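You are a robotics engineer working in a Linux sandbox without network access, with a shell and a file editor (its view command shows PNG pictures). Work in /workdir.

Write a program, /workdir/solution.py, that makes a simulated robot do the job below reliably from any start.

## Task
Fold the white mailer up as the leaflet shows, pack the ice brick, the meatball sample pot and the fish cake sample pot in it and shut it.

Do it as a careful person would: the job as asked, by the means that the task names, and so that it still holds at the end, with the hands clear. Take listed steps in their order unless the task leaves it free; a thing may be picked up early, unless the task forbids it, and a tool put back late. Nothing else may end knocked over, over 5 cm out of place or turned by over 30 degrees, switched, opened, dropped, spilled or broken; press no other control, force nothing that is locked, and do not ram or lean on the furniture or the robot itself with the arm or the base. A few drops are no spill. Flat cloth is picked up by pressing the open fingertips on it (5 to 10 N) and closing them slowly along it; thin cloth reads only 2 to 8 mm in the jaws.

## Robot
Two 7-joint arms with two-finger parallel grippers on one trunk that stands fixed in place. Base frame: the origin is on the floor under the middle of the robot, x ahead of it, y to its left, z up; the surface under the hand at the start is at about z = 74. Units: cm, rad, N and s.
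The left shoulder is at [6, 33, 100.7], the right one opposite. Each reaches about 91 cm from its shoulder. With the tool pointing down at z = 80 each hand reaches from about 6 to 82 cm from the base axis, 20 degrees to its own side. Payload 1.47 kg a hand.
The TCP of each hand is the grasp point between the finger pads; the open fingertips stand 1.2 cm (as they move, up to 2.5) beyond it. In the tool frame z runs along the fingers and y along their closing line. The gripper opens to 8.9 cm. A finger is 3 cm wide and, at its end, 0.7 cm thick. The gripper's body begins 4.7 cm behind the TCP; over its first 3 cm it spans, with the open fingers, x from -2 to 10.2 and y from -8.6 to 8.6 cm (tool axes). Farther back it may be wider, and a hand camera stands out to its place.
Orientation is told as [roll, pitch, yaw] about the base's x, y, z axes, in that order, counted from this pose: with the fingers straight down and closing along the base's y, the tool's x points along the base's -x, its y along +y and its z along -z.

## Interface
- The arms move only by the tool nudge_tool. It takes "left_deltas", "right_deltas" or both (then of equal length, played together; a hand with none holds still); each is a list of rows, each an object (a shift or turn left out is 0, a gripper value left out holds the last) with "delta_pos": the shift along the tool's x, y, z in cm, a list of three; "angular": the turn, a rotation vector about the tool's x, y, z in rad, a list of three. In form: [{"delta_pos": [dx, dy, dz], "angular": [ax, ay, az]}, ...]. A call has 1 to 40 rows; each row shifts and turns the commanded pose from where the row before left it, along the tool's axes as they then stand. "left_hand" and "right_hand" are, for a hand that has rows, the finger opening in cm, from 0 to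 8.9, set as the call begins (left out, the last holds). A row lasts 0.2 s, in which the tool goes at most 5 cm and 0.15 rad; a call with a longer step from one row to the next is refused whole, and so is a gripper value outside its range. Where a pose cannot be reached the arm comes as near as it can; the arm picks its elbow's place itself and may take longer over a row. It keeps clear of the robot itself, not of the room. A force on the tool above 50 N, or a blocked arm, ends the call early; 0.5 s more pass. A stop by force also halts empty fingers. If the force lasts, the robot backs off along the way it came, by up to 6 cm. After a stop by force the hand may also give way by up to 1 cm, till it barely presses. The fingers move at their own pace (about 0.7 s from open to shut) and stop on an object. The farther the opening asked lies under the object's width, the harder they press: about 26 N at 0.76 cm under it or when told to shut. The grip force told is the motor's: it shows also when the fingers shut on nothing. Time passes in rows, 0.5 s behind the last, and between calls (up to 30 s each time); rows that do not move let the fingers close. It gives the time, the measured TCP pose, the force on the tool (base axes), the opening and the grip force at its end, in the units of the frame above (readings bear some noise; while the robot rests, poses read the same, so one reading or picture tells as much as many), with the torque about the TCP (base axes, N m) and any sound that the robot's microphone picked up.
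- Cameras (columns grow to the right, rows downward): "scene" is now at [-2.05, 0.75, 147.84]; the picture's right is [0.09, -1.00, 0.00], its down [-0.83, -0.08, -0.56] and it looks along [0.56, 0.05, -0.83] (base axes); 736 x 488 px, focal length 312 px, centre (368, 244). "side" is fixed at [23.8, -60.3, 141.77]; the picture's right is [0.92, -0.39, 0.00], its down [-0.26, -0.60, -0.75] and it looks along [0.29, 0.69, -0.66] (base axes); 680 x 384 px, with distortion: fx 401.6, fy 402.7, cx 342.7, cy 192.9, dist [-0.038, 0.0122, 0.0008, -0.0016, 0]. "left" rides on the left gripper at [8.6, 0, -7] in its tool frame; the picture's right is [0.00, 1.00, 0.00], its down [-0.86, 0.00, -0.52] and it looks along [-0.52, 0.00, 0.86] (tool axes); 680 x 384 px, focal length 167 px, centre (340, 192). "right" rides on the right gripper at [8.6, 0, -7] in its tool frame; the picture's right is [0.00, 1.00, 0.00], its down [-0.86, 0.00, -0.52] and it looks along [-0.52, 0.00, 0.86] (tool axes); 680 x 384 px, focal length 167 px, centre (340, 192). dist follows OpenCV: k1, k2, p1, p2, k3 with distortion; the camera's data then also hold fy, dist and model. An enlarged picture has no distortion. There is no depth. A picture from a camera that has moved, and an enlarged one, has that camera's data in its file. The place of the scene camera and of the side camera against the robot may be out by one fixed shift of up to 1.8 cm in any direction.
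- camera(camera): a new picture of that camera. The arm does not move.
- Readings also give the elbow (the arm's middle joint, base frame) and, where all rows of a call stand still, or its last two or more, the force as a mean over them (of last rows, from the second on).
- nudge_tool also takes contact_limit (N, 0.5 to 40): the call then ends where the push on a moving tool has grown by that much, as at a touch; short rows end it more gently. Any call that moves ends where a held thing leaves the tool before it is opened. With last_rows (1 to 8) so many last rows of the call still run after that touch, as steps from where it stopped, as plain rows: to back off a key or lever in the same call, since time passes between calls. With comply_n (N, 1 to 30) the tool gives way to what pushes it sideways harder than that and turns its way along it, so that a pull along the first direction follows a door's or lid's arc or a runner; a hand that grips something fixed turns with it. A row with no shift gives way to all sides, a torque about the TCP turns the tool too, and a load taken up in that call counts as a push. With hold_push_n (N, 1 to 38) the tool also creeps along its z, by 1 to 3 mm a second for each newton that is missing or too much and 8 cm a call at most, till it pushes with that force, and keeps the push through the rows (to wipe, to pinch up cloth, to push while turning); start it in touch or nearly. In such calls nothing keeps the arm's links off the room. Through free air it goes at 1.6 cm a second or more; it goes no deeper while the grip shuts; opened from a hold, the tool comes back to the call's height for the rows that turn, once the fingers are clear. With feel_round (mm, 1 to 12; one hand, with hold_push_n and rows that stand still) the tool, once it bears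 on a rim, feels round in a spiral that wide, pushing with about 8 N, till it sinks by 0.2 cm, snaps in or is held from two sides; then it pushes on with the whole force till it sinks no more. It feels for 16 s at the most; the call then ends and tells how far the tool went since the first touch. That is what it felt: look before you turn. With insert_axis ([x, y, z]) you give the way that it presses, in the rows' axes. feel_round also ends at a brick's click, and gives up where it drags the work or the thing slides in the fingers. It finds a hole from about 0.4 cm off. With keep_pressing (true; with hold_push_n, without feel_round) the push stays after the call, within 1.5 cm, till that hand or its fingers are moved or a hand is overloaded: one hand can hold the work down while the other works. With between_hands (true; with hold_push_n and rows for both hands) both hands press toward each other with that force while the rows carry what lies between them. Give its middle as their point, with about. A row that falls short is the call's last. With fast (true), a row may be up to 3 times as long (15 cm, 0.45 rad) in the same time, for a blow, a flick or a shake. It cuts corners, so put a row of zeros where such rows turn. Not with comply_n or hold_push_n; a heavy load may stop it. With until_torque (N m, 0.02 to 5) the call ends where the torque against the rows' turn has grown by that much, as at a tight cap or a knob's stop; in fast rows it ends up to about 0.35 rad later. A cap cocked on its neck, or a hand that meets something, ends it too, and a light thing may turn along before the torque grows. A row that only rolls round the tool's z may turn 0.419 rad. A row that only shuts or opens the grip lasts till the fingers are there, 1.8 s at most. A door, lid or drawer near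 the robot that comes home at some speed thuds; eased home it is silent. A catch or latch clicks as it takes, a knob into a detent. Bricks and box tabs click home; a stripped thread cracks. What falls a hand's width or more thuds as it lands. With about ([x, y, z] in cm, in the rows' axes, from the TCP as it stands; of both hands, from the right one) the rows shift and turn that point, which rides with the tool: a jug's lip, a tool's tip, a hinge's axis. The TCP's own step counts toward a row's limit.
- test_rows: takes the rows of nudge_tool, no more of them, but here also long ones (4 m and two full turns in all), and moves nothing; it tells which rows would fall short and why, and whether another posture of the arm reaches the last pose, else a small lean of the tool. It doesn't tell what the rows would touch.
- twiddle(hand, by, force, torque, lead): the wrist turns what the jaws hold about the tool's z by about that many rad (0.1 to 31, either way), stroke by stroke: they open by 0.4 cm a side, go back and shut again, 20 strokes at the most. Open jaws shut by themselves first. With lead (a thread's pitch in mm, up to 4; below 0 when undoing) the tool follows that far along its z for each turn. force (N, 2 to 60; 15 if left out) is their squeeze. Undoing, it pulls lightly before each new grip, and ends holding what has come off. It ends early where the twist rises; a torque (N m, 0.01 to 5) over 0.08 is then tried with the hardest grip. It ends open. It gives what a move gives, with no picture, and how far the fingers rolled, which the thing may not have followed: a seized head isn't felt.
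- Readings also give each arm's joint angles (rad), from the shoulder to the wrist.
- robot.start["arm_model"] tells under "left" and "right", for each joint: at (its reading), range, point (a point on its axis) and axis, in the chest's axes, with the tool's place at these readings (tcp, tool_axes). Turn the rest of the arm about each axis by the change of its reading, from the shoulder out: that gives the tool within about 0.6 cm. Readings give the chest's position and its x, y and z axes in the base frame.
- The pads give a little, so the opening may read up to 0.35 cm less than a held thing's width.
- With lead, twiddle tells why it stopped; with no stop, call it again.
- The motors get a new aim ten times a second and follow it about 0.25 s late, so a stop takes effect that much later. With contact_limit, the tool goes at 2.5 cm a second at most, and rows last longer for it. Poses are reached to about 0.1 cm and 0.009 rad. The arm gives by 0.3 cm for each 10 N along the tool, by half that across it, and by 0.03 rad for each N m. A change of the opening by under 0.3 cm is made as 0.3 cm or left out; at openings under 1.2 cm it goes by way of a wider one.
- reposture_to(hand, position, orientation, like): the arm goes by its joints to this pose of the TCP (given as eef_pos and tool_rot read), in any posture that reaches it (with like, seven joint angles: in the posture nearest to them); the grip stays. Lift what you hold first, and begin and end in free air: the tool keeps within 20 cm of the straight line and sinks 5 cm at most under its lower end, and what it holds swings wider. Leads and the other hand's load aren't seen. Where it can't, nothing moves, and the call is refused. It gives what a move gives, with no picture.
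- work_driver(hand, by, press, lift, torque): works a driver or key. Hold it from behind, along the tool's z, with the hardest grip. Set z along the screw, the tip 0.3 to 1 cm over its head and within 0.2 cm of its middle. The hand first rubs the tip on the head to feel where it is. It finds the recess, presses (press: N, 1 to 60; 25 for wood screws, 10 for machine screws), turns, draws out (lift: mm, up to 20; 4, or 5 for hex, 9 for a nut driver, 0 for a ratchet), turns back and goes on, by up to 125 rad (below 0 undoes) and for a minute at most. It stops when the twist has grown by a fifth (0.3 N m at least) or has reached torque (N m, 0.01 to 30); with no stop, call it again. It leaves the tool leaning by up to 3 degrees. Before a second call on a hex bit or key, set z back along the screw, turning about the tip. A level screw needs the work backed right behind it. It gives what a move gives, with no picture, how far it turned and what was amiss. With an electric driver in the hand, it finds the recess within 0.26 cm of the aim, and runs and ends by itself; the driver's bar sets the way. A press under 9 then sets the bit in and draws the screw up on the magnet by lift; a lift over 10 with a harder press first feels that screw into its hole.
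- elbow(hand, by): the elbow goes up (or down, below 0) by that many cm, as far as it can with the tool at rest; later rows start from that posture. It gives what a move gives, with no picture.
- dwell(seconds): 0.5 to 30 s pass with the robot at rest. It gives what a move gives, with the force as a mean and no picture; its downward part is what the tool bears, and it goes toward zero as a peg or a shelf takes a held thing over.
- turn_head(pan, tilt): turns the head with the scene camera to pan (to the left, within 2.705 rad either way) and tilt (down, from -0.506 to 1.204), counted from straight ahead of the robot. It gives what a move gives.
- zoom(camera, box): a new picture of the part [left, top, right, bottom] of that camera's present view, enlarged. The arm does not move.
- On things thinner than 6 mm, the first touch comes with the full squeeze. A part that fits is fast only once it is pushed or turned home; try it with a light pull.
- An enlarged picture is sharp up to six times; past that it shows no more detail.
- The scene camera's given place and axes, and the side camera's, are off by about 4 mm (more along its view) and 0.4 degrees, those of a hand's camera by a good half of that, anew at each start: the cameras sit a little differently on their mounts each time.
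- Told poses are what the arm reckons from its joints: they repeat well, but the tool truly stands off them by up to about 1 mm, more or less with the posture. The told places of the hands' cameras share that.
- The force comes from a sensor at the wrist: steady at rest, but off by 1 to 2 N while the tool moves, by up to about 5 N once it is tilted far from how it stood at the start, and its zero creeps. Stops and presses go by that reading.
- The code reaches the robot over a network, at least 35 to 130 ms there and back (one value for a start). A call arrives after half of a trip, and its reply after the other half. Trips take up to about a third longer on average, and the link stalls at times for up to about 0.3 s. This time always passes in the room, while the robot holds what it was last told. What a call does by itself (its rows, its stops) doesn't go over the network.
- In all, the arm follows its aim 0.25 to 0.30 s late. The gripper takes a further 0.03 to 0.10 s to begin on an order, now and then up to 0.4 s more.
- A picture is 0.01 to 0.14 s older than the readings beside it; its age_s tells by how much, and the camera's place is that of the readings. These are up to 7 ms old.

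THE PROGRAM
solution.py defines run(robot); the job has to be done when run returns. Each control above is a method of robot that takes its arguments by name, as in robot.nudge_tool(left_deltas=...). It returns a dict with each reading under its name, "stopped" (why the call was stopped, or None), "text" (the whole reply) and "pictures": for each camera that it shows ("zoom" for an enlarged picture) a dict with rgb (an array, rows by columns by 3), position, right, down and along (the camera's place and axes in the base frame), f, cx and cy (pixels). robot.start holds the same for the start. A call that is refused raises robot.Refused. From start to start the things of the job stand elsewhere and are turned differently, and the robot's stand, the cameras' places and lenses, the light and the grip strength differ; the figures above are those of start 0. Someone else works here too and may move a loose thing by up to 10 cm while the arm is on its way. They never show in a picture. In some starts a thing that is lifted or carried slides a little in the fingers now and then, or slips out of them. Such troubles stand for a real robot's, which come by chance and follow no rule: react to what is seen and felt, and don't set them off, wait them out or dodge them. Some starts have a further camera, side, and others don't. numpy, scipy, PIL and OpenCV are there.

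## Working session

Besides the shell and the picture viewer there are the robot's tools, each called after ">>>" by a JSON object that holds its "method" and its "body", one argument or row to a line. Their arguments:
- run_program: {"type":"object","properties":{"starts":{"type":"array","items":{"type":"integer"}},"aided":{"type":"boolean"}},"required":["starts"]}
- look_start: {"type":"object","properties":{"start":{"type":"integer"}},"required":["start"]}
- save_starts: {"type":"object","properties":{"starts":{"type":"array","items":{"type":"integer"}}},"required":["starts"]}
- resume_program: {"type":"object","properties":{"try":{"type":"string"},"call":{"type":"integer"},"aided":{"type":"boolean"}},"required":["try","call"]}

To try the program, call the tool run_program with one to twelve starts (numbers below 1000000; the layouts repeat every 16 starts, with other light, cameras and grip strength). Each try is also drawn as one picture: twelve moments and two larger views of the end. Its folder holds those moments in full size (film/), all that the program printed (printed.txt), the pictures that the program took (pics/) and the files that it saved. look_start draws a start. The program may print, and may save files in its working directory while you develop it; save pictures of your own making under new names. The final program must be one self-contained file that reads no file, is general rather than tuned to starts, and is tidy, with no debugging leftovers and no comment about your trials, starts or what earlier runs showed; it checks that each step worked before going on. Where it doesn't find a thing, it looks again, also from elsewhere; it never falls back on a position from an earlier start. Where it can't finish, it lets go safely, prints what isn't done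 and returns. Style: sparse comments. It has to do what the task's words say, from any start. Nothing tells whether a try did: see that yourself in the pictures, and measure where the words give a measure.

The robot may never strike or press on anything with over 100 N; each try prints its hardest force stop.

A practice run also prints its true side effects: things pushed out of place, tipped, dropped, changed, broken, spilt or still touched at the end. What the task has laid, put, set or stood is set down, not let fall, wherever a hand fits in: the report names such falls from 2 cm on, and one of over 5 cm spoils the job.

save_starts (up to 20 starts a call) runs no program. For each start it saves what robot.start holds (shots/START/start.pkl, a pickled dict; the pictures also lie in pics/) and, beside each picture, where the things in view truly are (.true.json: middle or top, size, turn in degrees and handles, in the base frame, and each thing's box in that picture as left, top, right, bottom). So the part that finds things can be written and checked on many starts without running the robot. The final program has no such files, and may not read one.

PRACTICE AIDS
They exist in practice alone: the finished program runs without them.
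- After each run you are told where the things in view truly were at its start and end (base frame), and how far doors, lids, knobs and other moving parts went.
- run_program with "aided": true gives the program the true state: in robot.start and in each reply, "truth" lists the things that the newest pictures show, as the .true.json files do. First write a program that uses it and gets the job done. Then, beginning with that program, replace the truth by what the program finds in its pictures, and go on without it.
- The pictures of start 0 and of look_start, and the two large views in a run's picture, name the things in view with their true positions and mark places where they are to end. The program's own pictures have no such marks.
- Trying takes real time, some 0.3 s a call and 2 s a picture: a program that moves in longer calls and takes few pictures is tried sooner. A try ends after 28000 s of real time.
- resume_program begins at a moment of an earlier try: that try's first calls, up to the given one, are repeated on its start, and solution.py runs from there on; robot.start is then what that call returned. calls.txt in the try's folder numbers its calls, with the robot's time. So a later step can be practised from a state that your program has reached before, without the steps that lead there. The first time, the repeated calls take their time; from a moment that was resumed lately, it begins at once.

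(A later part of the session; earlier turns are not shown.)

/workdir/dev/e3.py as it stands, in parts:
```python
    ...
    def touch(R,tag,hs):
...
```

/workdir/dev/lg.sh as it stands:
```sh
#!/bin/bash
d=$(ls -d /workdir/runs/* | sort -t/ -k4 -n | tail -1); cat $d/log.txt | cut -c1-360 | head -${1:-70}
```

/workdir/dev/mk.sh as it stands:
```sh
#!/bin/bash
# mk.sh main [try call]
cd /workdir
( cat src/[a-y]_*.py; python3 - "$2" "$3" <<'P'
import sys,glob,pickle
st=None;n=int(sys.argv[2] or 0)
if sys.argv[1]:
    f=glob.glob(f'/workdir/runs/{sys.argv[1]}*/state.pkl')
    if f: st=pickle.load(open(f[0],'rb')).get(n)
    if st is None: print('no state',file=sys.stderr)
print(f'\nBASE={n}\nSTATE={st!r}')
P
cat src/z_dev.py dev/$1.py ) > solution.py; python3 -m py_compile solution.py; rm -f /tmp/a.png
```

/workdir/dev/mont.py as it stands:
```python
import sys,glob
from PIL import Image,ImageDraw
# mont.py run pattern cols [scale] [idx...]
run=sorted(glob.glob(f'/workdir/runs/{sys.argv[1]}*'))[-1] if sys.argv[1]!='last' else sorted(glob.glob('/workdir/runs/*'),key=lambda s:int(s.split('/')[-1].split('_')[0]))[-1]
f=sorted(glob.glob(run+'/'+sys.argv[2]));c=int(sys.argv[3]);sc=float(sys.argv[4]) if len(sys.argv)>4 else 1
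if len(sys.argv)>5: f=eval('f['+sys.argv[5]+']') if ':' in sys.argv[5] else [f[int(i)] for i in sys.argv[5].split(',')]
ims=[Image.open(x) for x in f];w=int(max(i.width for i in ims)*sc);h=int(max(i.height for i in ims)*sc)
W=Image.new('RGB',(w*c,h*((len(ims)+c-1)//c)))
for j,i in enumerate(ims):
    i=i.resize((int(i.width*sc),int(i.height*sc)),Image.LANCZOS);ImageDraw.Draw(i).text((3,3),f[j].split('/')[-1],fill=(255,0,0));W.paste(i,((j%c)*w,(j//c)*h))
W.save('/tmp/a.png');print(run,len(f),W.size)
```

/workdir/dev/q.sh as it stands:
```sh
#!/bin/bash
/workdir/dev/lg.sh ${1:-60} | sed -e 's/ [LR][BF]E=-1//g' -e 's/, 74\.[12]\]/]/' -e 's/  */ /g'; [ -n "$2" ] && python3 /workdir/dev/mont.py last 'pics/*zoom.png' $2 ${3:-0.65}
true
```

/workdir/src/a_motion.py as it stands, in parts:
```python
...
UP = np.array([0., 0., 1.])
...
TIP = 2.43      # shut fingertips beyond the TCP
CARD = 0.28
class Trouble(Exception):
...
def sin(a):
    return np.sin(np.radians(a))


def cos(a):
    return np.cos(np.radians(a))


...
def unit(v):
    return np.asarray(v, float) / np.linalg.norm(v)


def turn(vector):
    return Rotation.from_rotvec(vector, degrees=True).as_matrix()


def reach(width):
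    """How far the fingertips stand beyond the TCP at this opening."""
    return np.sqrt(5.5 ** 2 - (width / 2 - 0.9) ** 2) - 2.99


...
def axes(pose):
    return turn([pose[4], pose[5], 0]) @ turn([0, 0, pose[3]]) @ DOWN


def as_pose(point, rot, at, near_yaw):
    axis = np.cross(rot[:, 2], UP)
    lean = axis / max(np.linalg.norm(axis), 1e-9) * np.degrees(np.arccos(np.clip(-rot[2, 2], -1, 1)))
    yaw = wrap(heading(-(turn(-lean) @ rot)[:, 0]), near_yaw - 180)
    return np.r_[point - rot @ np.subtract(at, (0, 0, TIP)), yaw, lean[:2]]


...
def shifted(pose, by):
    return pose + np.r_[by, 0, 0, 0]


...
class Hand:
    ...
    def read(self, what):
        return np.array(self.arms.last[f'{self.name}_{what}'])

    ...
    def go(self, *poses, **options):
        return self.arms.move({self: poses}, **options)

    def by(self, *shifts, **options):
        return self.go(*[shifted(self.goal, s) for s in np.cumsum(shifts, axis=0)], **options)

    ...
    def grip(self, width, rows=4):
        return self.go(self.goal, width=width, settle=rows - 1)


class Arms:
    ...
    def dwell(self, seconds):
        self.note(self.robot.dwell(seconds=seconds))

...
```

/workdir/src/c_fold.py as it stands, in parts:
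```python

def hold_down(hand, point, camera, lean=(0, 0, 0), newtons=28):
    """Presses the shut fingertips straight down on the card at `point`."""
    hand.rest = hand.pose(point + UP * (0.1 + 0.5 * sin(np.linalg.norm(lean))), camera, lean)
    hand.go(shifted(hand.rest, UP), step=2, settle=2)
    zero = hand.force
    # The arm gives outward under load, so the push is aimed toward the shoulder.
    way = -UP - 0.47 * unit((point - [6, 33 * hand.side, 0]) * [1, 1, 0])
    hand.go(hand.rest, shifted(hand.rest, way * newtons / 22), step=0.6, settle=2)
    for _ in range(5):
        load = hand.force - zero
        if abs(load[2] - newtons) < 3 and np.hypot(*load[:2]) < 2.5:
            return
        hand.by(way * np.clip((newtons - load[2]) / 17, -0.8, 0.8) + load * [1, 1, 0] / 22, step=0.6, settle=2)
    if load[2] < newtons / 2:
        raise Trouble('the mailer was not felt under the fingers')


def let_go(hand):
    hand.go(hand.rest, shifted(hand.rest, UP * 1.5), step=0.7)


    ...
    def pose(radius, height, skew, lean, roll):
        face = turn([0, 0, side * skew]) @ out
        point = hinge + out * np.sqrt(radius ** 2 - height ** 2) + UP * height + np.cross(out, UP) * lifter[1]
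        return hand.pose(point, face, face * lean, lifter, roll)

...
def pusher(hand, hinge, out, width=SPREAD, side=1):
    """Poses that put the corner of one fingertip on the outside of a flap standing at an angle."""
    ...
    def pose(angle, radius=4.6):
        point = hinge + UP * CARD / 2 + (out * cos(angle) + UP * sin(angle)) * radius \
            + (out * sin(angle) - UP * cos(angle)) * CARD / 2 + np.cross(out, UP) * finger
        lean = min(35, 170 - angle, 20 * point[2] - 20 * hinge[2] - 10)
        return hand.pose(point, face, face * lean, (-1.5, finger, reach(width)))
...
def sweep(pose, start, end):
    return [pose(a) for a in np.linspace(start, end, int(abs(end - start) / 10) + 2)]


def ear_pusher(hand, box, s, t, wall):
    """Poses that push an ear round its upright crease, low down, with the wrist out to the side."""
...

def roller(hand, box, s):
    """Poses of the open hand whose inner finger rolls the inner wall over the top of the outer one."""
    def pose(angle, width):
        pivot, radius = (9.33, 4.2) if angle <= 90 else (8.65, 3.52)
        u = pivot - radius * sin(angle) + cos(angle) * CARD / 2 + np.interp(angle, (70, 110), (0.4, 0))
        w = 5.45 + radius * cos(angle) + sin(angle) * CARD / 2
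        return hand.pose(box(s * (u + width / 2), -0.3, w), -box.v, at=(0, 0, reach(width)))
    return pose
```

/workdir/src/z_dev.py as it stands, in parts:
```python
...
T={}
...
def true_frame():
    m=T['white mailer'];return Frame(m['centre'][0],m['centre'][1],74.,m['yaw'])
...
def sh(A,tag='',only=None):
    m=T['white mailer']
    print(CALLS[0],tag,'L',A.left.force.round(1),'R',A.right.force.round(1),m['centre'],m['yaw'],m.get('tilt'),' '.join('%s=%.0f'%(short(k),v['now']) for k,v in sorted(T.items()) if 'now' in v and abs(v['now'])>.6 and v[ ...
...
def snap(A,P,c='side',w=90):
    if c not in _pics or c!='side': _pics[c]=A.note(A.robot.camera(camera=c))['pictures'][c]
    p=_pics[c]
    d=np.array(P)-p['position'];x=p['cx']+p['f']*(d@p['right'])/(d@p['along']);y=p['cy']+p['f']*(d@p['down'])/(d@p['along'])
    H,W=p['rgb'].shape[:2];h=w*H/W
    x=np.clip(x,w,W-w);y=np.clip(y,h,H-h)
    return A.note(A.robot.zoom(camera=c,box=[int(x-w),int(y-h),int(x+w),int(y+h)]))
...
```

>>> {"method": "resume_program", "body": {
  "try": "032_start12",
  "call": 73,
  "aided": true
}}

```text
start 12: the program ran to its end; ended at 244 s after 37 calls; force stops 0; side effects: sample box is still touched; picture: runs/034_start12/film.png
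truly, at the start (base frame, cm): white mailer middle [44.2, 3.7, 74.1], turned -1.0 degrees; ice brick middle [48.2, -25.8, 75.0], turned -89.0 degrees; white mailer inside top [44.2, 4.1, 74.3], turned -1.0 degrees; meatball sample pot middle [48.3, 36.9, 75.1], turned -32.0 degrees; fish cake sample pot middle [33.8, 36.5, 75.1], turned 129.0 degrees; white mailer front wall middle [44.1, -4.1, 74.1], turned to 0.0 degrees (shut 90.0, open 0.0); white mailer right front ear middle [55.3, -4.1, 74.1], turned to -0.0 degrees (shut 90.0, open 0.0); white mailer left front ear middle [32.8, -3.8, 74.1], turned to -0.0 degrees (shut 90.0, open 0.0); white mailer right outer wall middle [56.2, 3.5, 74.1], turned to -0.0 degrees (shut 90.0, open 0.0); white mailer tuck flap middle [44.4, 26.4, 74.1], turned to -0.0 degrees (shut 90.0, open 0.0); white mailer right wall top middle [59.1, 3.5, 74.1], turned to -0.0 degrees (shut 90.0, open 0.0); white mailer left outer wall middle [32.2, 3.8, 74.1], turned to -0.0 degrees (shut 90.0, open 0.0); white mailer right lid wing middle [54.5, 19.1, 74.1], turned to 0.0 degrees (shut 90.0, open 0.0); white mailer back wall middle [44.2, 11.5, 74.1], turned to -0.0 degrees (shut 90.0, open 0.0); white mailer right inner wall middle [62.0, 3.5, 74.1], turned to -0.0 degrees (shut 90.0, open 0.0); white mailer left wall top middle [29.2, 3.9, 74.1], turned to -0.0 degrees (shut 90.0, open 0.0)
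truly, at the end (base frame, cm): white mailer middle [44.1, 2.8, 74.1], turned 90.0 degrees; ice brick middle [48.2, -25.8, 75.0], turned -89.0 degrees; meatball sample pot middle [48.3, 36.9, 75.1], turned -32.0 degrees; fish cake sample pot middle [33.8, 36.5, 75.1], turned 129.0 degrees; white mailer left outer wall middle [44.1, -9.2, 74.2], turned to 0.2 degrees (shut 90.0, open 0.0); white mailer right inner wall middle [44.0, 20.7, 74.2], turned to 0.7 degrees (shut 90.0, open 0.0); white mailer left front ear middle [49.9, -8.4, 76.6], turned to -1.1 degrees (shut 90.0, open 0.0); white mailer left back ear middle [38.3, -8.5, 76.6], turned to -0.9 degrees (shut 90.0, open 0.0); white mailer front wall middle [49.9, 2.8, 76.7], turned to 75.9 degrees (shut 90.0, open 0.0); white mailer back wall middle [38.2, 2.8, 76.7], turned to 75.1 degrees (shut 90.0, open 0.0); white mailer right wall top middle [44.0, 17.8, 74.2], turned to 0.6 degrees (shut 90.0, open 0.0); white mailer left wall top middle [44.1, -12.2, 74.2], turned to -0.0 degrees (shut 90.0, open 0.0); white mailer left lid wing middle [36.3, -7.3, 84.2], turned to -0.0 degrees (shut 90.0, open 0.0); white mailer right outer wall middle [44.0, 14.8, 74.1], turned to -0.0 degrees (shut 90.0, open 0.0); white mailer left inner wall middle [44.1, -15.1, 74.2], turned to -0.0 degrees (shut 90.0, open 0.0); white mailer lid middle [36.3, 2.8, 84.1], turned to 0.1 degrees (shut 90.0, open 0.0)
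truly, parts that move: white mailer front wall turns from 90 (shut) to 0 (open) degrees: 0 at the start, 0 to 75.9 on the way, 75.9 at the end; white mailer right front ear turns from 90 (shut) to 0 (open) degrees: -0 at the start, -0 to 80.3 on the way, 80.3 at the end; white mailer left front ear turns from 90 (shut) to 0 (open) degrees: -0 at the start, -1.2 to -0 on the way, -1.1 at the end; white mailer right outer wall turns from 90 (shut) to 0 (open) degrees: -0 at the start, -0 to 6.6 on the way, -0 at the end; white mailer tuck flap turns from 90 (shut) to 0 (open) degrees: -0 at the start, -0 to -0 on the way, -0 at the end; white mailer right wall top turns from 90 (shut) to 0 (open) degrees: -0 at the start, -0 to 7 on the way, 0.6 at the end; white mailer left outer wall turns from 90 (shut) to 0 (open) degrees: -0 at the start, -0 to 0.2 on the way, 0.2 at the end; white mailer right lid wing turns from 90 (shut) to 0 (open) degrees: 0 at the start, 0 to 0 on the way, -0 at the end
```

```bash
cd /workdir && dev/q.sh 50
```

```text
-4 0 0.2 meas [ 0.03 -0.11 0.05] F [-0.3 2.6 2. ] | [ 2.3 -0.2] [0.8, 0.0, 0.0] [ 2.4 -0.2] [2.7, 1.1, 0.8] [1.4 0. ] [6.4, 3.7, 3.2] 
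-4 0 0.35 meas [ 0.05 -0.15 0.07] F [-0.6 5. 2.9] | [ 3.8 -0.5] [0.8, 0.7, 0.8] [ 4. -0.3] [2.9, 1.4, 1.0] [3.1 0. ] [6.2, 4.7, 4.1] 
-4 0 0.6 meas [ 0.02 -0.16 0.05] F [-0.9 7.1 3.7] | [7.4 0. ] [0.7, 0.6, 0.7] [6.8 0.4] [2.5, 1.5, 1.1] [5.7 0.5] [3.9, 7.0, 6.5] 
-4 0.1 0.35 meas [-0.09 -0.17 0.07] F [-1. 3.4 0.5] | [ 2.9 -0.2] [0.9, 0.4, 0.6] [ 2.9 -0.3] [2.9, 1.2, 0.9] [ 2.4 -0.1] [6.2, 4.6, 4.1] 
-1.5 0 0.35 meas [-0.05 -0.15 0.07] F [-1. 2.4 3.2] | [ 2.3 -0.1] [0.9, 0.6, 0.7] [2.4 0. ] [3.2, 1.5, 1.1] [2.4 0.3] [6.6, 4.3, 3.7] 
-10 0 0.35 meas [-0.04 -0.14 0.03] F [0. 3.2 2.7] | [ 2.7 -0.3] [0.9, 0.6, 0.8] [2.5 0.2] [3.1, 1.3, 1.0] [ 2.6 -0.3] [6.1, 4.6, 4.0] 
-4 -0.1 0.5 meas [-0.01 -0.16 0.03] F [-0.3 5.2 5.9] | [ 4. -0.1] [0.8, 0.6, 0.7] [4.2 0.3] [3.0, 1.4, 1.1] [ 3.4 -0.1] [5.9, 5.1, 4.6] 
```

```bash
cd /workdir && python3 - <<'E'
s=open('src/c_fold.py').read()
i=s.index("def hold_down");j=s.index("def let_go")
s=s[:i]+'''def bear_down(hand, newtons, zero):
    """Presses straight down from the hand's pose of first touch."""
    # The arm gives outward under load, so the push is aimed toward the shoulder.
    way = -UP - 0.47 * unit((hand.rest[:3] - [6, 33 * hand.side, 0]) * [1, 1, 0])
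    hand.go(hand.rest, shifted(hand.rest, way * newtons / 22), step=0.6, settle=2)
    for _ in range(5):
        load = hand.force - zero
        if abs(load[2] - newtons) < 3 and np.hypot(*load[:2]) < 2.5:
            return
        hand.by(way * np.clip((newtons - load[2]) / 17, -0.8, 0.8) + load * [1, 1, 0] / 22, step=0.6, settle=2)
    if load[2] < newtons / 2:
        raise Trouble('the mailer was not felt under the fingers')


def hold_down(hand, point, camera, lean=(0, 0, 0), newtons=28):
    """Presses the shut fingertips on the card at `point`."""
    hand.rest = hand.pose(point + UP * (0.1 + 0.5 * sin(np.linalg.norm(lean))), camera, lean)
    hand.go(shifted(hand.rest, UP), step=2, settle=2)
    bear_down(hand, newtons, hand.force)


def pinch_front(hand, box, u, camera):
    """Takes the front wall between the fingers, which stands it upright."""
    hand.rest = hand.pose(box(u, -5.15, 1.2), camera)
    hand.go(shifted(hand.rest, UP * 8 - box.v), width=5)
    hand.go(shifted(hand.rest, -box.v * 0.6), step=2.5)
    hand.go(hand.rest, width=2.5, step=0.3)
    hand.grip(0)


def release_front(hand, box):
    hand.go(hand.rest, step=0.5)
    hand.grip(4.5)
    hand.by(-box.v * 0.5, UP * 8)


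def tilted(pose, pivot, vector):
    rot = turn(vector)
    return as_pose(pivot + rot @ (pose[:3] - pivot), rot @ axes(pose), (0, 0, TIP), pose[3])


'''+s[j:]
open('src/c_fold.py','w').write(s)
E
cat > dev/f2.py <<'E'
def ears(P,B,s):
    u,v=B.u,B.v
    P.go(P.pose(B(s*20,0,14),-v,u*s*50),width=0)
    for t,name in ((1,'back wall'),(-1,'front wall')):
        e=ear_pusher(P,B,s,t,T[name]['now'])
        P.go(shifted(e(0,1.5),u*s*4+UP*2),e(0,1.5),step=3)
        P.go(*sweep(e,0,85),*sweep(e,95,138),step=.9);sh(P.arms,'140')
        P.arms.dwell(8)
        P.go(*sweep(e,138,95),shifted(e(95),u*s*3),shifted(e(95),u*s*8+UP*2),step=1.2);sh(P.arms,'rel')
def erect(P,B,s):
    u,v=B.u,B.v
    def e(uu,vv): return P.pose(B(s*uu,vv+1.64,2.5),-v,u*s*50)
    P.go(e(16,9),e(7.5,8.5),step=3);P.go(e(7.5,5.6),step=.7);sh(P.arms,'erect');P.go(e(7.5,8.5),e(18,8.5),step=2.5);sh(P.arms,'rel')
def side(P,H,B,s,far):
    A=P.arms;u,v=B.u,B.v
    arc=pusher(P,B(s*9.33,0,0),u*s)
    P.go(shifted(arc(12,10),u*s*4+UP*4),width=5)
    H.go(H.rest,tilted(H.rest,B(-s*far,0,0),-v*s*np.degrees(4.2/(20.4+far))),step=.7);sh(A,'tilt')
    P.go(shifted(arc(12,10),u*s*3),arc(12,10),step=1.5)
    H.go(H.rest,step=.5,settle=2);sh(A,'down');bear_down(H,15,H.zero);sh(A,'held')
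    P.go(arc(35,9.8),arc(55,9.6),arc(70,7),arc(80),step=.9);sh(A,'80')
    P.go(arc(92),step=.7,settle=2);sh(A,'92')
    P.go(arc(98),step=.7,settle=2);sh(A,'98')
    A.dwell(8)
    P.go(*sweep(arc,98,60),arc(45,11),step=1.2);sh(A,'rel')
    P.by(u*s*4+UP*2)
    r=roller(P,B,s)
    P.go(P.pose(B(s*23,0,12),-v));sh(A,'turned')
    def fa(a,rad=9.3): return P.pose(B(s*(9.33+rad*cos(a)+.55+2.5),-.3,rad*sin(a)),-v,at=(0,0,reach(5)))
    P.go(shifted(fa(50),u*s*3),fa(50),fa(70),r(0,5),step=1);sh(A,'r0')
    for a,w in ((30,5),(60,5),(90,5),(110,5),(125,4.4),(140,3.6),(155,2.7),(168,1.9),(180,1.3),(180,.6)):
        P.go(r(a,w),step=.7);P.grip(w,2);sh(A,f'r{a}')
        if a in(90,140) or w<1:snap(A,B(s*9,0,3),P.name,150)
    P.grip(4);sh(A,'open');P.by(UP*10);sh(A,'free');snap(A,B(s*9,0,3),P.name,100)
def hold(H,B,s):
    pinch_front(H,B,-s*5.5,-B.u*s);H.zero=H.force;bear_down(H,15,H.zero);sh(H.arms,'held')
def main(A):
    L,R=A.left,A.right
    B=true_frame();u,v=B.u,B.v
    let_go(R);R.go(R.pose(B(-5.5,-2,12),-u))
    hold(R,B,1);erect(L,B,1)
    side(L,R,B,1,20.4)
E
dev/mk.sh f2 032 73
```

```text
(no output)
```

>>> {"method": "resume_program", "body": {
  "try": "032_start12",
  "call": 73,
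  "aided": true
}}

```text
start 12: the program ran to its end; ended at 271 s after 55 calls; force stops 0; side effects: sample box front is still touched; picture: runs/035_start12/film.png
truly, at the start (base frame, cm): white mailer middle [44.2, 3.7, 74.1], turned -1.0 degrees; ice brick middle [48.2, -25.8, 75.0], turned -89.0 degrees; white mailer inside top [44.2, 4.1, 74.3], turned -1.0 degrees; meatball sample pot middle [48.3, 36.9, 75.1], turned -32.0 degrees; fish cake sample pot middle [33.8, 36.5, 75.1], turned 129.0 degrees; white mailer front wall middle [44.1, -4.1, 74.1], turned to 0.0 degrees (shut 90.0, open 0.0); white mailer right front ear middle [55.3, -4.1, 74.1], turned to -0.0 degrees (shut 90.0, open 0.0); white mailer left front ear middle [32.8, -3.8, 74.1], turned to -0.0 degrees (shut 90.0, open 0.0); white mailer right outer wall middle [56.2, 3.5, 74.1], turned to -0.0 degrees (shut 90.0, open 0.0); white mailer tuck flap middle [44.4, 26.4, 74.1], turned to -0.0 degrees (shut 90.0, open 0.0); white mailer right wall top middle [59.1, 3.5, 74.1], turned to -0.0 degrees (shut 90.0, open 0.0); white mailer left outer wall middle [32.2, 3.8, 74.1], turned to -0.0 degrees (shut 90.0, open 0.0); white mailer right lid wing middle [54.5, 19.1, 74.1], turned to 0.0 degrees (shut 90.0, open 0.0); white mailer back wall middle [44.2, 11.5, 74.1], turned to -0.0 degrees (shut 90.0, open 0.0); white mailer right inner wall middle [62.0, 3.5, 74.1], turned to -0.0 degrees (shut 90.0, open 0.0); white mailer left wall top middle [29.2, 3.9, 74.1], turned to -0.0 degrees (shut 90.0, open 0.0)
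truly, at the end (base frame, cm): white mailer middle [44.1, 2.8, 74.2], turned 90.0 degrees; ice brick middle [48.2, -25.8, 75.0], turned -89.0 degrees; white mailer inside top [43.7, 2.8, 74.3], turned 90.0 degrees; meatball sample pot middle [48.3, 36.9, 75.1], turned -32.0 degrees; fish cake sample pot middle [33.8, 36.5, 75.1], turned 129.0 degrees; white mailer front wall middle [49.2, 2.8, 76.8], turned to 90.5 degrees (shut 90.0, open 0.0); white mailer left front ear middle [49.3, -8.4, 76.7], turned to -1.1 degrees (shut 90.0, open 0.0); white mailer right inner wall middle [44.1, 13.3, 80.3], turned to 64.8 degrees (shut 90.0, open 0.0); white mailer left outer wall middle [44.1, -9.2, 74.2], turned to 0.9 degrees (shut 90.0, open 0.0); white mailer right lid wing middle [35.3, 12.9, 83.9], turned to 14.4 degrees (shut 90.0, open 0.0); white mailer right wall top middle [44.1, 15.5, 78.7], turned to 33.2 degrees (shut 90.0, open 0.0); white mailer left wall top middle [44.1, -12.2, 74.2], turned to 1.2 degrees (shut 90.0, open 0.0); white mailer right front ear middle [47.0, 11.9, 76.7], turned to 86.7 degrees (shut 90.0, open 0.0); white mailer right outer wall middle [44.1, 13.8, 76.3], turned to 51.6 degrees (shut 90.0, open 0.0); white mailer back wall middle [37.9, 2.8, 76.6], turned to 67.1 degrees (shut 90.0, open 0.0); white mailer left back ear middle [37.9, -8.4, 76.5], turned to -0.8 degrees (shut 90.0, open 0.0)
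truly, parts that move: white mailer front wall turns from 90 (shut) to 0 (open) degrees: 0 at the start, 0 to 90.8 on the way, 90.5 at the end; white mailer right front ear turns from 90 (shut) to 0 (open) degrees: -0 at the start, -0 to 90.6 on the way, 86.7 at the end; white mailer left front ear turns from 90 (shut) to 0 (open) degrees: -0 at the start, -1.2 to -0 on the way, -1.1 at the end; white mailer right outer wall turns from 90 (shut) to 0 (open) degrees: -0 at the start, -0 to 90.5 on the way, 51.6 at the end; white mailer tuck flap turns from 90 (shut) to 0 (open) degrees: -0 at the start, -0 to 0.4 on the way, 0.4 at the end; white mailer right wall top turns from 90 (shut) to 0 (open) degrees: -0 at the start, -0 to 64.8 on the way, 33.2 at the end; white mailer left outer wall turns from 90 (shut) to 0 (open) degrees: -0 at the start, -0 to 2.5 on the way, 0.9 at the end; white mailer right lid wing turns from 90 (shut) to 0 (open) degrees: 0 at the start, 0 to 28.2 on the way, 14.4 at the end
```

```bash
cd /workdir && dev/q.sh 50 3
```

```text
81 held L [-0.2 0.3 0.1] R [-0.2 -1.5 13.8] [44.1, 2.8] 90.0 0 BW=75 FW=91 RBE=84 RFE=80
83 erect L [-5.4 11.2 5.1] R [ 0.2 -9.4 15.7] [44.0, 1.9] 93.0 0 BW=84 FW=91 RBE=84 RFE=80 RLW=28
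84 rel L [-0.4 0.4 0.5] R [ 1.4 -1.8 12. ] [44.2, 2.6] 90.0 0 BW=66 FW=91 RBE=83 RLW=14
86 tilt L [-0.4 0.4 0.1] R [-0.2 -0.6 0.1] [44.2, 2.7, 76.0] 90.0 8 BW=67 FW=85 LIW=1 LOW=2 LWT=2 RFE=80
88 down L [-0.4 1. 0.1] R [ 0. -0.8 0. ] [44.2, 2.8, 74.3] 90.0 1 BW=67 FW=89 LIW=1 LOW=1 LWT=1 RBE=83 RFE=80 RIW=5 ROW=11 RWT=6
90 held L [-0.3 0.9 0.3] R [-1.5 -2.2 16.2] [44.1, 2.8] 90.0 0 BW=67 FW=91 LIW=1 LOW=1 LWT=1 RBE=83 RFE=80 RIW=5 ROW=11 RWT=6
91 80 L [-0.7 2.1 0.2] R [-0.9 -1. 13.7] [44.1, 2.8] 90.0 0 BW=67 FW=90 LOW=1 LWT=1 RBE=84 RFE=89 RIW=1 RLW=14 ROW=78 RWT=1
92 92 L [-0.5 2.4 -0.2] R [-0.6 -1.1 13.6] [44.1, 2.8] 90.0 0 BW=67 FW=90 LOW=1 LWT=1 RBE=90 RFE=90 RIW=1 RLW=14 ROW=90 RWT=1
93 98 L [-1.6 7.3 2. ] R [-1.7 -2.9 15.7] [44.1, 2.7] 91.0 0 BW=67 FW=90 LOW=1 LWT=1 RBE=90 RFE=91 RIW=1 RLW=14 ROW=90 RWT=1
95 rel L [-0.1 -0.1 0.5] R [-0.2 -2.6 14.4] [44.2, 2.7] 90.0 0 BW=67 FW=91 LOW=1 LWT=1 RBE=84 RFE=87 RIW=1 RLW=14 ROW=50 RWT=1
97 turned L [-0.2 0.1 -0.1] R [-0.1 -4. 14.6] [44.2, 2.8] 90.0 0 BW=67 FW=91 LIW=1 LOW=1 LWT=1 RFE=87 RIW=1 RLW=14 RWT=1
98 r0 L [-0.1 1.4 -0.2] R [ 0.5 -0.7 12.5] [44.2, 2.8] 90.0 0 BW=67 FW=91 LOW=1 LWT=1 RBE=90 RFE=90 RIW=4 RLW=14 ROW=90 RWT=6
100 r30 L [-0.2 2.3 1.1] R [ 0.3 -1.9 12.9] [44.2, 2.8] 90.0 0 BW=67 FW=91 LOW=1 LWT=1 RBE=92 RFE=90 RIW=13 RLW=14 ROW=90 RWT=21
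102 r60 L [-0.3 1.5 1.9] R [ 0.4 -1.8 11.7] [44.2, 2.8] 90.0 0 BW=67 FW=91 LOW=1 LWT=1 RBE=95 RFE=90 RIW=13 RLW=14 ROW=90 RWT=47
104 r90 L [-0.3 0.8 2.7] R [ 0.5 -1.2 12. ] [44.2, 2.8] 90.0 0 BW=67 FW=91 LOW=1 LWT=1 lid=-1 RBE=100 RFE=90 RIW=28 RLW=14 ROW=90 RWT=65
108 r110 L [-0.5 0. 4. ] R [ 0.2 -1. 12.9] [44.2, 2.8] 90.0 0 BW=67 FW=91 LOW=1 LWT=1 RBE=99 RFE=90 RIW=48 RLW=14 ROW=90 RWT=62
110 r125 L [-0.2 -0.1 3.8] R [-0.1 -2. 12.7] [44.2, 2.8] 90.0 0 BW=66 FW=91 LOW=1 LWT=1 RBE=94 RFE=90 RIW=72 RLW=14 ROW=90 RWT=56
112 r140 L [-1.6 -1.4 6.3] R [ 0.6 -1.4 11.1] [44.2, 2.8] 90.0 0 BW=66 FW=91 LOW=1 LWT=1 RBE=88 RFE=89 RIW=93 RLW=14 ROW=88 RWT=50
116 r155 L [-3. -0.3 15.1] R [ 0.4 0.2 11.9] [44.2, 2.8] 90.0 0 BW=66 FW=91 LOW=1 LWT=1 RFE=89 RIW=106 RLW=14 ROW=89 RWT=44
118 r168 L [-6.1 -0.6 21.6] R [ 0.7 -0.7 11. ] [44.2, 2.8] 90.0 0 BW=67 FW=91 LOW=1 LWT=1 RFE=89 RIW=108 RLW=14 ROW=89 RWT=41
120 r180 L [-6.1 -6.2 21.2] R [ 1.1 -0.2 9.3] [44.2, 2.9] 90.0 0 BW=67 FW=91 LOW=1 LWT=1 RFE=89 RIW=111 RLW=14 ROW=89 RWT=40
122 r180 L [-6.3 -1.4 22.6] R [1.4 0.5 9.6] [44.2, 2.9] 90.0 0 BW=67 FW=91 LOW=1 LWT=1 RFE=89 RIW=111 RLW=14 ROW=89 RWT=40
125 open L [-0.6 -0.1 1.1] R [ 0.2 -0.7 10.1] [44.1, 2.9] 90.0 0 BW=67 FW=90 LOW=1 LWT=1 RFE=89 RIW=95 RLW=14 ROW=88 RWT=43
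126 free L [-0.3 0.8 0.2] R [1.4 1.1 8.9] [44.1, 2.8] 90.0 0 BW=67 FW=90 LOW=1 LWT=1 RFE=87 RIW=65 RLW=14 ROW=52 RWT=33
/workdir/runs/035_start12 4 (1326, 498)
```

View /tmp/a.png

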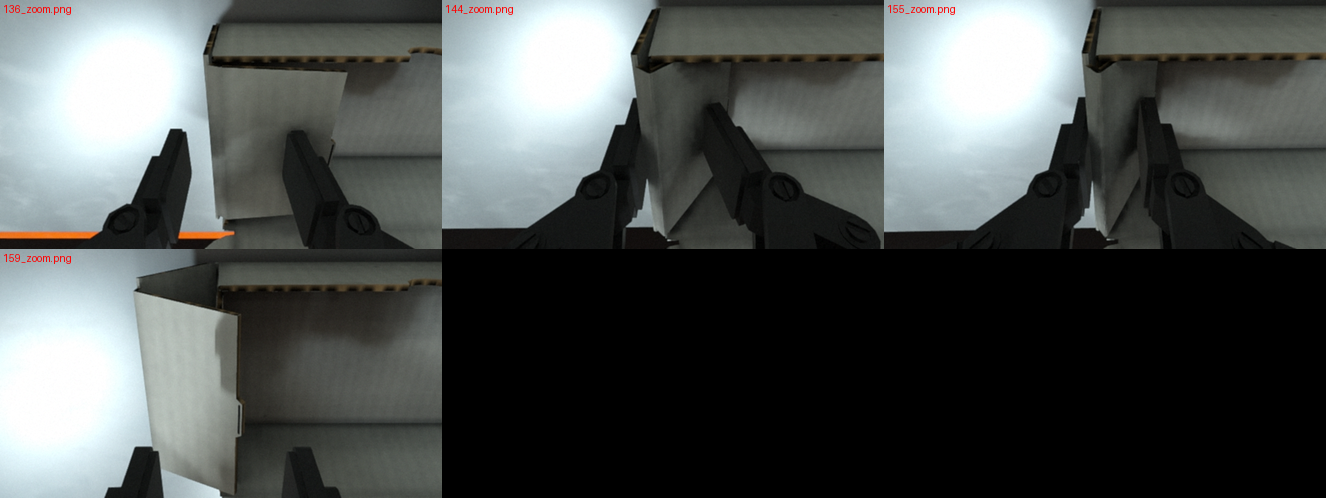

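```bash
cd /workdir && python3 - <<'E'
s=open('src/c_fold.py').read()
i=s.index("def roller")
s=s[:i]+'''def raiser(hand, box, s):
    """Poses of the hand whose inner finger lifts a side flap from below."""
    def pose(angle, width):
        point = box(s * (9.33 + 9.5 * cos(angle) + sin(angle) * CARD / 2), -0.3, 9.5 * sin(angle))
        lean = np.interp(angle, (45, 90), (50, 0))
        return hand.pose(point, -box.v, box.u * s * lean, (0, -s * (width / 2 + 0.4), reach(width)))
    return pose


def roller(hand, box, s):
    """Poses of the open hand whose inner finger rolls the inner wall over the top of the outer one."""
    def pose(angle, width):
        pivot, radius = (9.33, 4.2) if angle <= 90 else (8.65, np.interp(angle, (90, 180), (3.52, 2.9)))
        u = pivot - radius * sin(angle) + cos(angle) * CARD / 2 + np.interp(angle, (70, 110), (0.4, 0))
        w = 5.45 + radius * cos(angle) + sin(angle) * CARD / 2
        return hand.pose(box(s * (u + width / 2), -0.3, w), -box.v, at=(0, 0, reach(width)))
    return pose


def lid_top(hand, box, camera):
    """Poses with the fingers either side of the tuck flap while the lid stands in line with the back wall."""
    def pose(angle, radius=17.3):
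        return hand.pose(box(0, 5.15 + radius * cos(angle), radius * sin(angle)), camera, box.v * (90 - angle))
    return pose
'''
open('src/c_fold.py','w').write(s)
s=open('dev/f2.py').read()
i=s.index("def erect");j=s.index("def hold(")
s=s[:i]+'''def erect(P,B,s):
    a=T['back wall']['now'];t=lid_top(P,B,B.u*s)
    P.go(P.pose(B(s*18,4,25),B.u*s),t(a,24),width=6);P.go(t(a,18.5),t(100,18.5),step=2);sh(P.arms,'erect')
    P.go(t(88,18.5),t(88,24),step=2);sh(P.arms,'rel');P.go(P.pose(B(s*22,0,22),-B.v))
def side(P,H,B,s,far):
    A=P.arms;u,v=B.u,B.v
    ra=raiser(P,B,s);r=roller(P,B,s)
    P.go(shifted(ra(7,0),u*s*5+UP*6),width=0)
    H.go(H.rest,tilted(H.rest,B(-s*far,0,0),-v*s*np.degrees(3/(20.4+far))),step=.7);sh(A,'tilt')
    P.go(shifted(ra(7,0),u*s*3),ra(7,0),step=1.5)
    H.go(H.rest,step=.5,settle=2);sh(A,'down');bear_down(H,15,H.zero);sh(A,'held')
    P.go(*[ra(a,0) for a in(20,35,50)],step=1.2);sh(A,'50')
    P.go(*[ra(a,5) for a in(55,65,75,85)],r(0,5),step=1.2,width=5);sh(A,'r0')
    P.go(*[r(a,5) for a in range(15,111,15)],step=.8);sh(A,'105')
    for a,w in ((125,4.4),(140,3.6),(155,2.7),(168,1.9),(180,1.3),(180,.95)):
        P.go(r(a,w),step=.7);P.grip(w,2);sh(A,f'r{a}')
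        if a in(140,168) or w<1:snap(A,B(s*9,0,3),P.name,100)
    P.by(UP*-.4,settle=2);sh(A,'down')
    P.grip(4);sh(A,'open');P.by(UP*10);sh(A,'free');snap(A,B(s*9,0,3),P.name,100)
'''+s[j:]
open('dev/f2.py','w').write(s)
E
dev/mk.sh f2 032 73
```

```text
(no output)
```

>>> {"method": "resume_program", "body": {
  "try": "032_start12",
  "call": 73,
  "aided": true
}}

```text
start 12: the program ran to its end; ended at 206 s after 10 calls; force stops 0; side effects: sample box front is still touched; picture: runs/036_start12/film.png
truly, at the start (base frame, cm): white mailer middle [44.2, 3.7, 74.1], turned -1.0 degrees; ice brick middle [48.2, -25.8, 75.0], turned -89.0 degrees; white mailer inside top [44.2, 4.1, 74.3], turned -1.0 degrees; meatball sample pot middle [48.3, 36.9, 75.1], turned -32.0 degrees; fish cake sample pot middle [33.8, 36.5, 75.1], turned 129.0 degrees; white mailer front wall middle [44.1, -4.1, 74.1], turned to 0.0 degrees (shut 90.0, open 0.0); white mailer right front ear middle [55.3, -4.1, 74.1], turned to -0.0 degrees (shut 90.0, open 0.0); white mailer left front ear middle [32.8, -3.8, 74.1], turned to -0.0 degrees (shut 90.0, open 0.0); white mailer right outer wall middle [56.2, 3.5, 74.1], turned to -0.0 degrees (shut 90.0, open 0.0); white mailer tuck flap middle [44.4, 26.4, 74.1], turned to -0.0 degrees (shut 90.0, open 0.0); white mailer right wall top middle [59.1, 3.5, 74.1], turned to -0.0 degrees (shut 90.0, open 0.0); white mailer left outer wall middle [32.2, 3.8, 74.1], turned to -0.0 degrees (shut 90.0, open 0.0); white mailer right lid wing middle [54.5, 19.1, 74.1], turned to 0.0 degrees (shut 90.0, open 0.0); white mailer back wall middle [44.2, 11.5, 74.1], turned to -0.0 degrees (shut 90.0, open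 0.0); white mailer right inner wall middle [62.0, 3.5, 74.1], turned to -0.0 degrees (shut 90.0, open 0.0); white mailer left wall top middle [29.2, 3.9, 74.1], turned to -0.0 degrees (shut 90.0, open 0.0)
truly, at the end (base frame, cm): white mailer middle [44.1, 2.8, 74.2], turned 90.0 degrees; ice brick middle [48.2, -25.8, 75.0], turned -89.0 degrees; white mailer inside top [43.7, 2.8, 74.3], turned 90.0 degrees; meatball sample pot middle [48.3, 36.9, 75.1], turned -32.0 degrees; fish cake sample pot middle [33.8, 36.5, 75.1], turned 129.0 degrees; white mailer tuck flap middle [37.1, 2.8, 91.6], turned to 0.4 degrees (shut 90.0, open 0.0); white mailer front wall middle [49.2, 2.8, 76.8], turned to 90.7 degrees (shut 90.0, open 0.0); white mailer left front ear middle [49.3, -8.5, 76.7], turned to -1.1 degrees (shut 90.0, open 0.0); white mailer left outer wall middle [44.1, -9.2, 74.2], turned to 0.1 degrees (shut 90.0, open 0.0); white mailer lid middle [37.9, 2.8, 84.4], turned to 0.3 degrees (shut 90.0, open 0.0); white mailer left wall top middle [44.1, -12.2, 74.2], turned to -0.0 degrees (shut 90.0, open 0.0); white mailer back wall middle [38.7, 2.8, 76.8], turned to 83.6 degrees (shut 90.0, open 0.0); white mailer left back ear middle [38.6, -8.5, 76.6], turned to -0.9 degrees (shut 90.0, open 0.0); white mailer left inner wall middle [44.1, -15.1, 74.2], turned to -0.0 degrees (shut 90.0, open 0.0); white mailer left lid wing middle [37.8, -7.3, 84.5], turned to -0.0 degrees (shut 90.0, open 0.0); white mailer right lid wing middle [37.9, 12.9, 84.5], turned to -0.0 degrees (shut 90.0, open 0.0)
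truly, parts that move: white mailer front wall turns from 90 (shut) to 0 (open) degrees: 0 at the start, 0 to 90.7 on the way, 90.7 at the end; white mailer right front ear turns from 90 (shut) to 0 (open) degrees: -0 at the start, -0 to 80.3 on the way, 80.2 at the end; white mailer left front ear turns from 90 (shut) to 0 (open) degrees: -0 at the start, -1.2 to -0 on the way, -1.1 at the end; white mailer right outer wall turns from 90 (shut) to 0 (open) degrees: -0 at the start, -0 to 0.1 on the way, 0.1 at the end; white mailer tuck flap turns from 90 (shut) to 0 (open) degrees: -0 at the start, -0 to 0.4 on the way, 0.4 at the end; white mailer right wall top turns from 90 (shut) to 0 (open) degrees: -0 at the start, -0 to -0 on the way, 0 at the end; white mailer left outer wall turns from 90 (shut) to 0 (open) degrees: -0 at the start, -0 to 0.2 on the way, 0.1 at the end; white mailer right lid wing turns from 90 (shut) to 0 (open) degrees: 0 at the start, 0 to 0 on the way, -0 at the end
```

```bash
cd /workdir && dev/q.sh 50 3 | sed -e 's/ L[IO]W=[12]//g' -e 's/ LWT=[12]//'
```

```text
81 held L [-0.2 0.3 0.1] R [-0.2 -1.5 13.8] [44.1, 2.8] 90.0 0 BW=75 FW=91 RBE=84 RFE=80
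TROUBLE a move ended early: left hand out of reach, approached as far as the arm can: row 7 (row 7: the arm would meet the other arm; short by 0.9 cm and 0.052 rad)
83 L [-0.3 0.2 0. ] R [ 1.5 1.3 10.9] [44.1, 2.8] 90.0 0 BW=84 FW=91 RFE=80Traceback (most recent call last):
  File "/workdir/dev/mont.py", line 7, in <module>
    ims=[Image.open(x) for x in f];w=int(max(i.width for i in ims)*sc);h=int(max(i.height for i in ims)*sc)
                                         ~~~^^^^^^^^^^^^^^^^^^^^^^
ValueError: max() iterable argument is empty
```

View /tmp/a.png

```text
The path /tmp/a.png does not exist. Please provide a valid path.
```

```bash
cd /workdir && python3 - <<'E'
s=open('dev/f2.py').read()
i=s.index("def erect");j=s.index("def side(")
s=s[:i]+'''def erect(P,B,s):
    a=T['back wall']['now']
    def t(a,r): return P.pose(B(s*5,5.15+r*cos(a)-1*(a>90),r*sin(a)),B.u*s,B.u*s*30)
    P.go(P.pose(B(s*18,4,25),B.u*s,B.u*s*30),t(a,24),width=6);P.go(t(a,18),shifted(t(89,18),-B.v*3.2),step=2);sh(P.arms,'erect')
    P.go(t(86,18),t(86,24),step=2);sh(P.arms,'rel');P.go(P.pose(B(s*22,0,22),-B.v))
'''+s[j:]
s=s.replace("""    let_go(R);R.go(R.pose(B(-5.5,-2,12),-u))
    hold(R,B,1);""","""    R.zero=np.zeros(3);""")
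open('dev/f2.py','w').write(s)
E
dev/mk.sh f2 036 81; sed -i 's/ -e .s\/  \*\/ \/g./ -e "s\/  *\/ \/g" -e "s\/ [LR][IO]W=[12]\\b\/\/g" -e "s\/ [LR]WT=[12]\\b\/\/g"/; s/\${3:-0.65}/${3:-0.65} 2>\/dev\/null/' dev/q.sh; cat dev/q.sh
```

```text
#!/bin/bash
/workdir/dev/lg.sh ${1:-60} | sed -e 's/ [LR][BF]E=-1//g' -e 's/, 74\.[12]\]/]/' -e "s/  */ /g" -e "s/ [LR][IO]W=[12]\b//g" -e "s/ [LR]WT=[12]\b//g"; [ -n "$2" ] && python3 /workdir/dev/mont.py last 'pics/*zoom.png' $2 ${3:-0.65} 2>/dev/null
true
```

>>> {"method": "resume_program", "body": {
  "try": "036_start12",
  "call": 81,
  "aided": true
}}

```text
start 12: the program ran to its end; ended at 250 s after 36 calls; force stops 0; side effects: sample box front is still touched; picture: runs/037_start12/film.png
truly, at the start (base frame, cm): white mailer middle [44.2, 3.7, 74.1], turned -1.0 degrees; ice brick middle [48.2, -25.8, 75.0], turned -89.0 degrees; white mailer inside top [44.2, 4.1, 74.3], turned -1.0 degrees; meatball sample pot middle [48.3, 36.9, 75.1], turned -32.0 degrees; fish cake sample pot middle [33.8, 36.5, 75.1], turned 129.0 degrees; white mailer front wall middle [44.1, -4.1, 74.1], turned to 0.0 degrees (shut 90.0, open 0.0); white mailer right front ear middle [55.3, -4.1, 74.1], turned to -0.0 degrees (shut 90.0, open 0.0); white mailer left front ear middle [32.8, -3.8, 74.1], turned to -0.0 degrees (shut 90.0, open 0.0); white mailer right outer wall middle [56.2, 3.5, 74.1], turned to -0.0 degrees (shut 90.0, open 0.0); white mailer tuck flap middle [44.4, 26.4, 74.1], turned to -0.0 degrees (shut 90.0, open 0.0); white mailer right wall top middle [59.1, 3.5, 74.1], turned to -0.0 degrees (shut 90.0, open 0.0); white mailer left outer wall middle [32.2, 3.8, 74.1], turned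 to -0.0 degrees (shut 90.0, open 0.0); white mailer right lid wing middle [54.5, 19.1, 74.1], turned to 0.0 degrees (shut 90.0, open 0.0); white mailer back wall middle [44.2, 11.5, 74.1], turned to -0.0 degrees (shut 90.0, open 0.0); white mailer right inner wall middle [62.0, 3.5, 74.1], turned to -0.0 degrees (shut 90.0, open 0.0); white mailer left wall top middle [29.2, 3.9, 74.1], turned to -0.0 degrees (shut 90.0, open 0.0)
truly, at the end (base frame, cm): white mailer middle [44.1, 2.7, 74.2], turned 90.0 degrees; ice brick middle [48.2, -25.8, 75.0], turned -89.0 degrees; white mailer inside top [43.7, 2.7, 74.3], turned 90.0 degrees; meatball sample pot middle [48.3, 36.9, 75.1], turned -32.0 degrees; fish cake sample pot middle [33.8, 36.5, 75.1], turned 129.0 degrees; white mailer front wall middle [49.3, 2.7, 76.8], turned to 90.7 degrees (shut 90.0, open 0.0); white mailer left front ear middle [49.3, -8.5, 76.7], turned to -1.1 degrees (shut 90.0, open 0.0); white mailer right lid wing middle [37.1, 12.8, 84.4], turned to -0.0 degrees (shut 90.0, open 0.0); white mailer left outer wall middle [44.2, -9.3, 74.2], turned to 1.0 degrees (shut 90.0, open 0.0); white mailer right inner wall middle [44.1, 17.4, 80.8], turned to 1.2 degrees (shut 90.0, open 0.0); white mailer right wall top middle [44.1, 15.6, 78.5], turned to 1.1 degrees (shut 90.0, open 0.0); white mailer left wall top middle [44.2, -12.3, 74.2], turned to 0.8 degrees (shut 90.0, open 0.0); white mailer back wall middle [38.5, 2.7, 76.8], turned to 79.5 degrees (shut 90.0, open 0.0); white mailer right back ear middle [40.7, 11.9, 77.0], turned to 83.6 degrees (shut 90.0, open 0.0); white mailer left back ear middle [38.5, -8.5, 76.6], turned to -0.9 degrees (shut 90.0, open 0.0); white mailer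 right front ear middle [47.0, 11.8, 76.6], turned to 86.8 degrees (shut 90.0, open 0.0)
truly, parts that move: white mailer front wall turns from 90 (shut) to 0 (open) degrees: 0 at the start, 0 to 90.9 on the way, 90.7 at the end; white mailer right front ear turns from 90 (shut) to 0 (open) degrees: -0 at the start, -0 to 96.6 on the way, 86.8 at the end; white mailer left front ear turns from 90 (shut) to 0 (open) degrees: -0 at the start, -1.2 to -0 on the way, -1.1 at the end; white mailer right outer wall turns from 90 (shut) to 0 (open) degrees: -0 at the start, -0 to 90.8 on the way, 78.7 at the end; white mailer tuck flap turns from 90 (shut) to 0 (open) degrees: -0 at the start, -0 to 0.4 on the way, 0.4 at the end; white mailer right wall top turns from 90 (shut) to 0 (open) degrees: -0 at the start, -7.4 to 9.9 on the way, 1.1 at the end; white mailer left outer wall turns from 90 (shut) to 0 (open) degrees: -0 at the start, -0 to 2.7 on the way, 1 at the end; white mailer right lid wing turns from 90 (shut) to 0 (open) degrees: 0 at the start, 0 to 0 on the way, -0 at the end
```

```bash
cd /workdir && dev/q.sh 50 3
```

```text
83 erect L [-0.4 0.2 0.3] R [ 1. 1.2 12.4] [44.1, 2.8] 90.0 0 BW=89 FW=91 lid=1 RFE=80
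84 rel L [-0.3 0.4 0. ] R [ 1.3 1.4 11.7] [44.1, 2.8] 90.0 0 BW=83 FW=91 lid=1 RFE=80
87 tilt L [-0.3 0.1 0.3] R [-0.1 0.1 0. ] [44.2, 2.7, 75.5] 90.0 6 BW=81 FW=86 LOW=3 lid=1 RFE=80
89 down L [-0.6 1.6 0.1] R [ 0.1 -1.4 0.4] [44.2, 2.8, 74.3] 90.0 1 BW=81 FW=89 RBE=84 RFE=80 RIW=7 ROW=13 RWT=8
91 held L [-0.7 0.5 -0.2] R [ 1.1 0.3 12.7] [44.1, 2.8] 90.0 0 BW=81 FW=91 RBE=84 RFE=80 RIW=7 ROW=14 RWT=8
92 50 L [-0.1 1. 0.4] R [ 0.9 0.2 13.3] [44.1, 2.8] 90.0 0 BW=81 FW=91 RBE=84 RFE=87 RIW=7 ROW=52 RWT=8
93 r0 L [-0.2 0.6 -0.1] R [ 2.1 1.5 10.8] [44.1, 2.8] 90.0 0 BW=80 FW=91 RBE=84 RFE=87 ROW=59 RWT=3
94 105 L [-0.3 0.5 0.8] R [ 0.2 0.1 13.7] [44.1, 2.8] 90.0 0 BW=80 FW=91 lid=1 RBE=87 RFE=89 RIW=4 ROW=82 RWT=6
96 r125 L [-4.5 3.1 15.3] R [ 0.4 -0.7 12.4] [44.1, 2.8] 90.0 0 BW=80 FW=91 lid=1 RBE=87 RFE=89 RIW=4 ROW=81 RWT=6
98 r140 L [-10.8 4. 27.6] R [ 1.6 -0.7 10.2] [44.1, 2.8] 90.0 0 BW=80 FW=91 lid=1 RBE=88 RFE=89 ROW=85
102 r155 L [-11.2 6.6 32.6] R [ 1.9 -0.8 10. ] [44.1, 2.8] 90.0 0 BW=80 FW=91 RBE=90 RFE=92 RIW=-6 ROW=90 RWT=-4
104 r168 L [-11.2 16.2 33.2] R [ 2.3 -2. 9.6] [44.2, 2.7] 90.0 0 BW=80 FW=91 RBE=92 RFE=97 RIW=-12 ROW=91 RWT=-7
108 r180 L [-10.2 14.7 31.5] R [ 1.9 -2.2 11. ] [44.2, 2.7] 90.0 0 BW=80 FW=91 RBE=90 RFE=90 RIW=-14 ROW=90 RWT=-7
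110 r180 L [-11.8 17.2 34. ] R [ 2.3 -3. 9.6] [44.2, 2.7] 90.0 0 BW=80 FW=91 RBE=90 RFE=90 RIW=-13 ROW=90 RWT=-7
113 down L [-12.8 18.9 41.4] R [ 3. -2.4 9.8] [44.2, 2.6] 90.0 0 BW=80 FW=91 RBE=90 RFE=90 RIW=-13 ROW=90 RWT=-7
114 open L [-0.2 0.5 0.7] R [ 0.7 -2.8 11.9] [44.2, 2.7] 90.0 0 BW=80 FW=91 RBE=86 RFE=89 ROW=79
115 free L [-0.7 0.1 0.5] R [2.6 0.1 9.9] [44.1, 2.7] 90.0 0 BW=80 FW=91 RBE=84 RFE=87
/workdir/runs/037_start12 4 (1326, 498)
```

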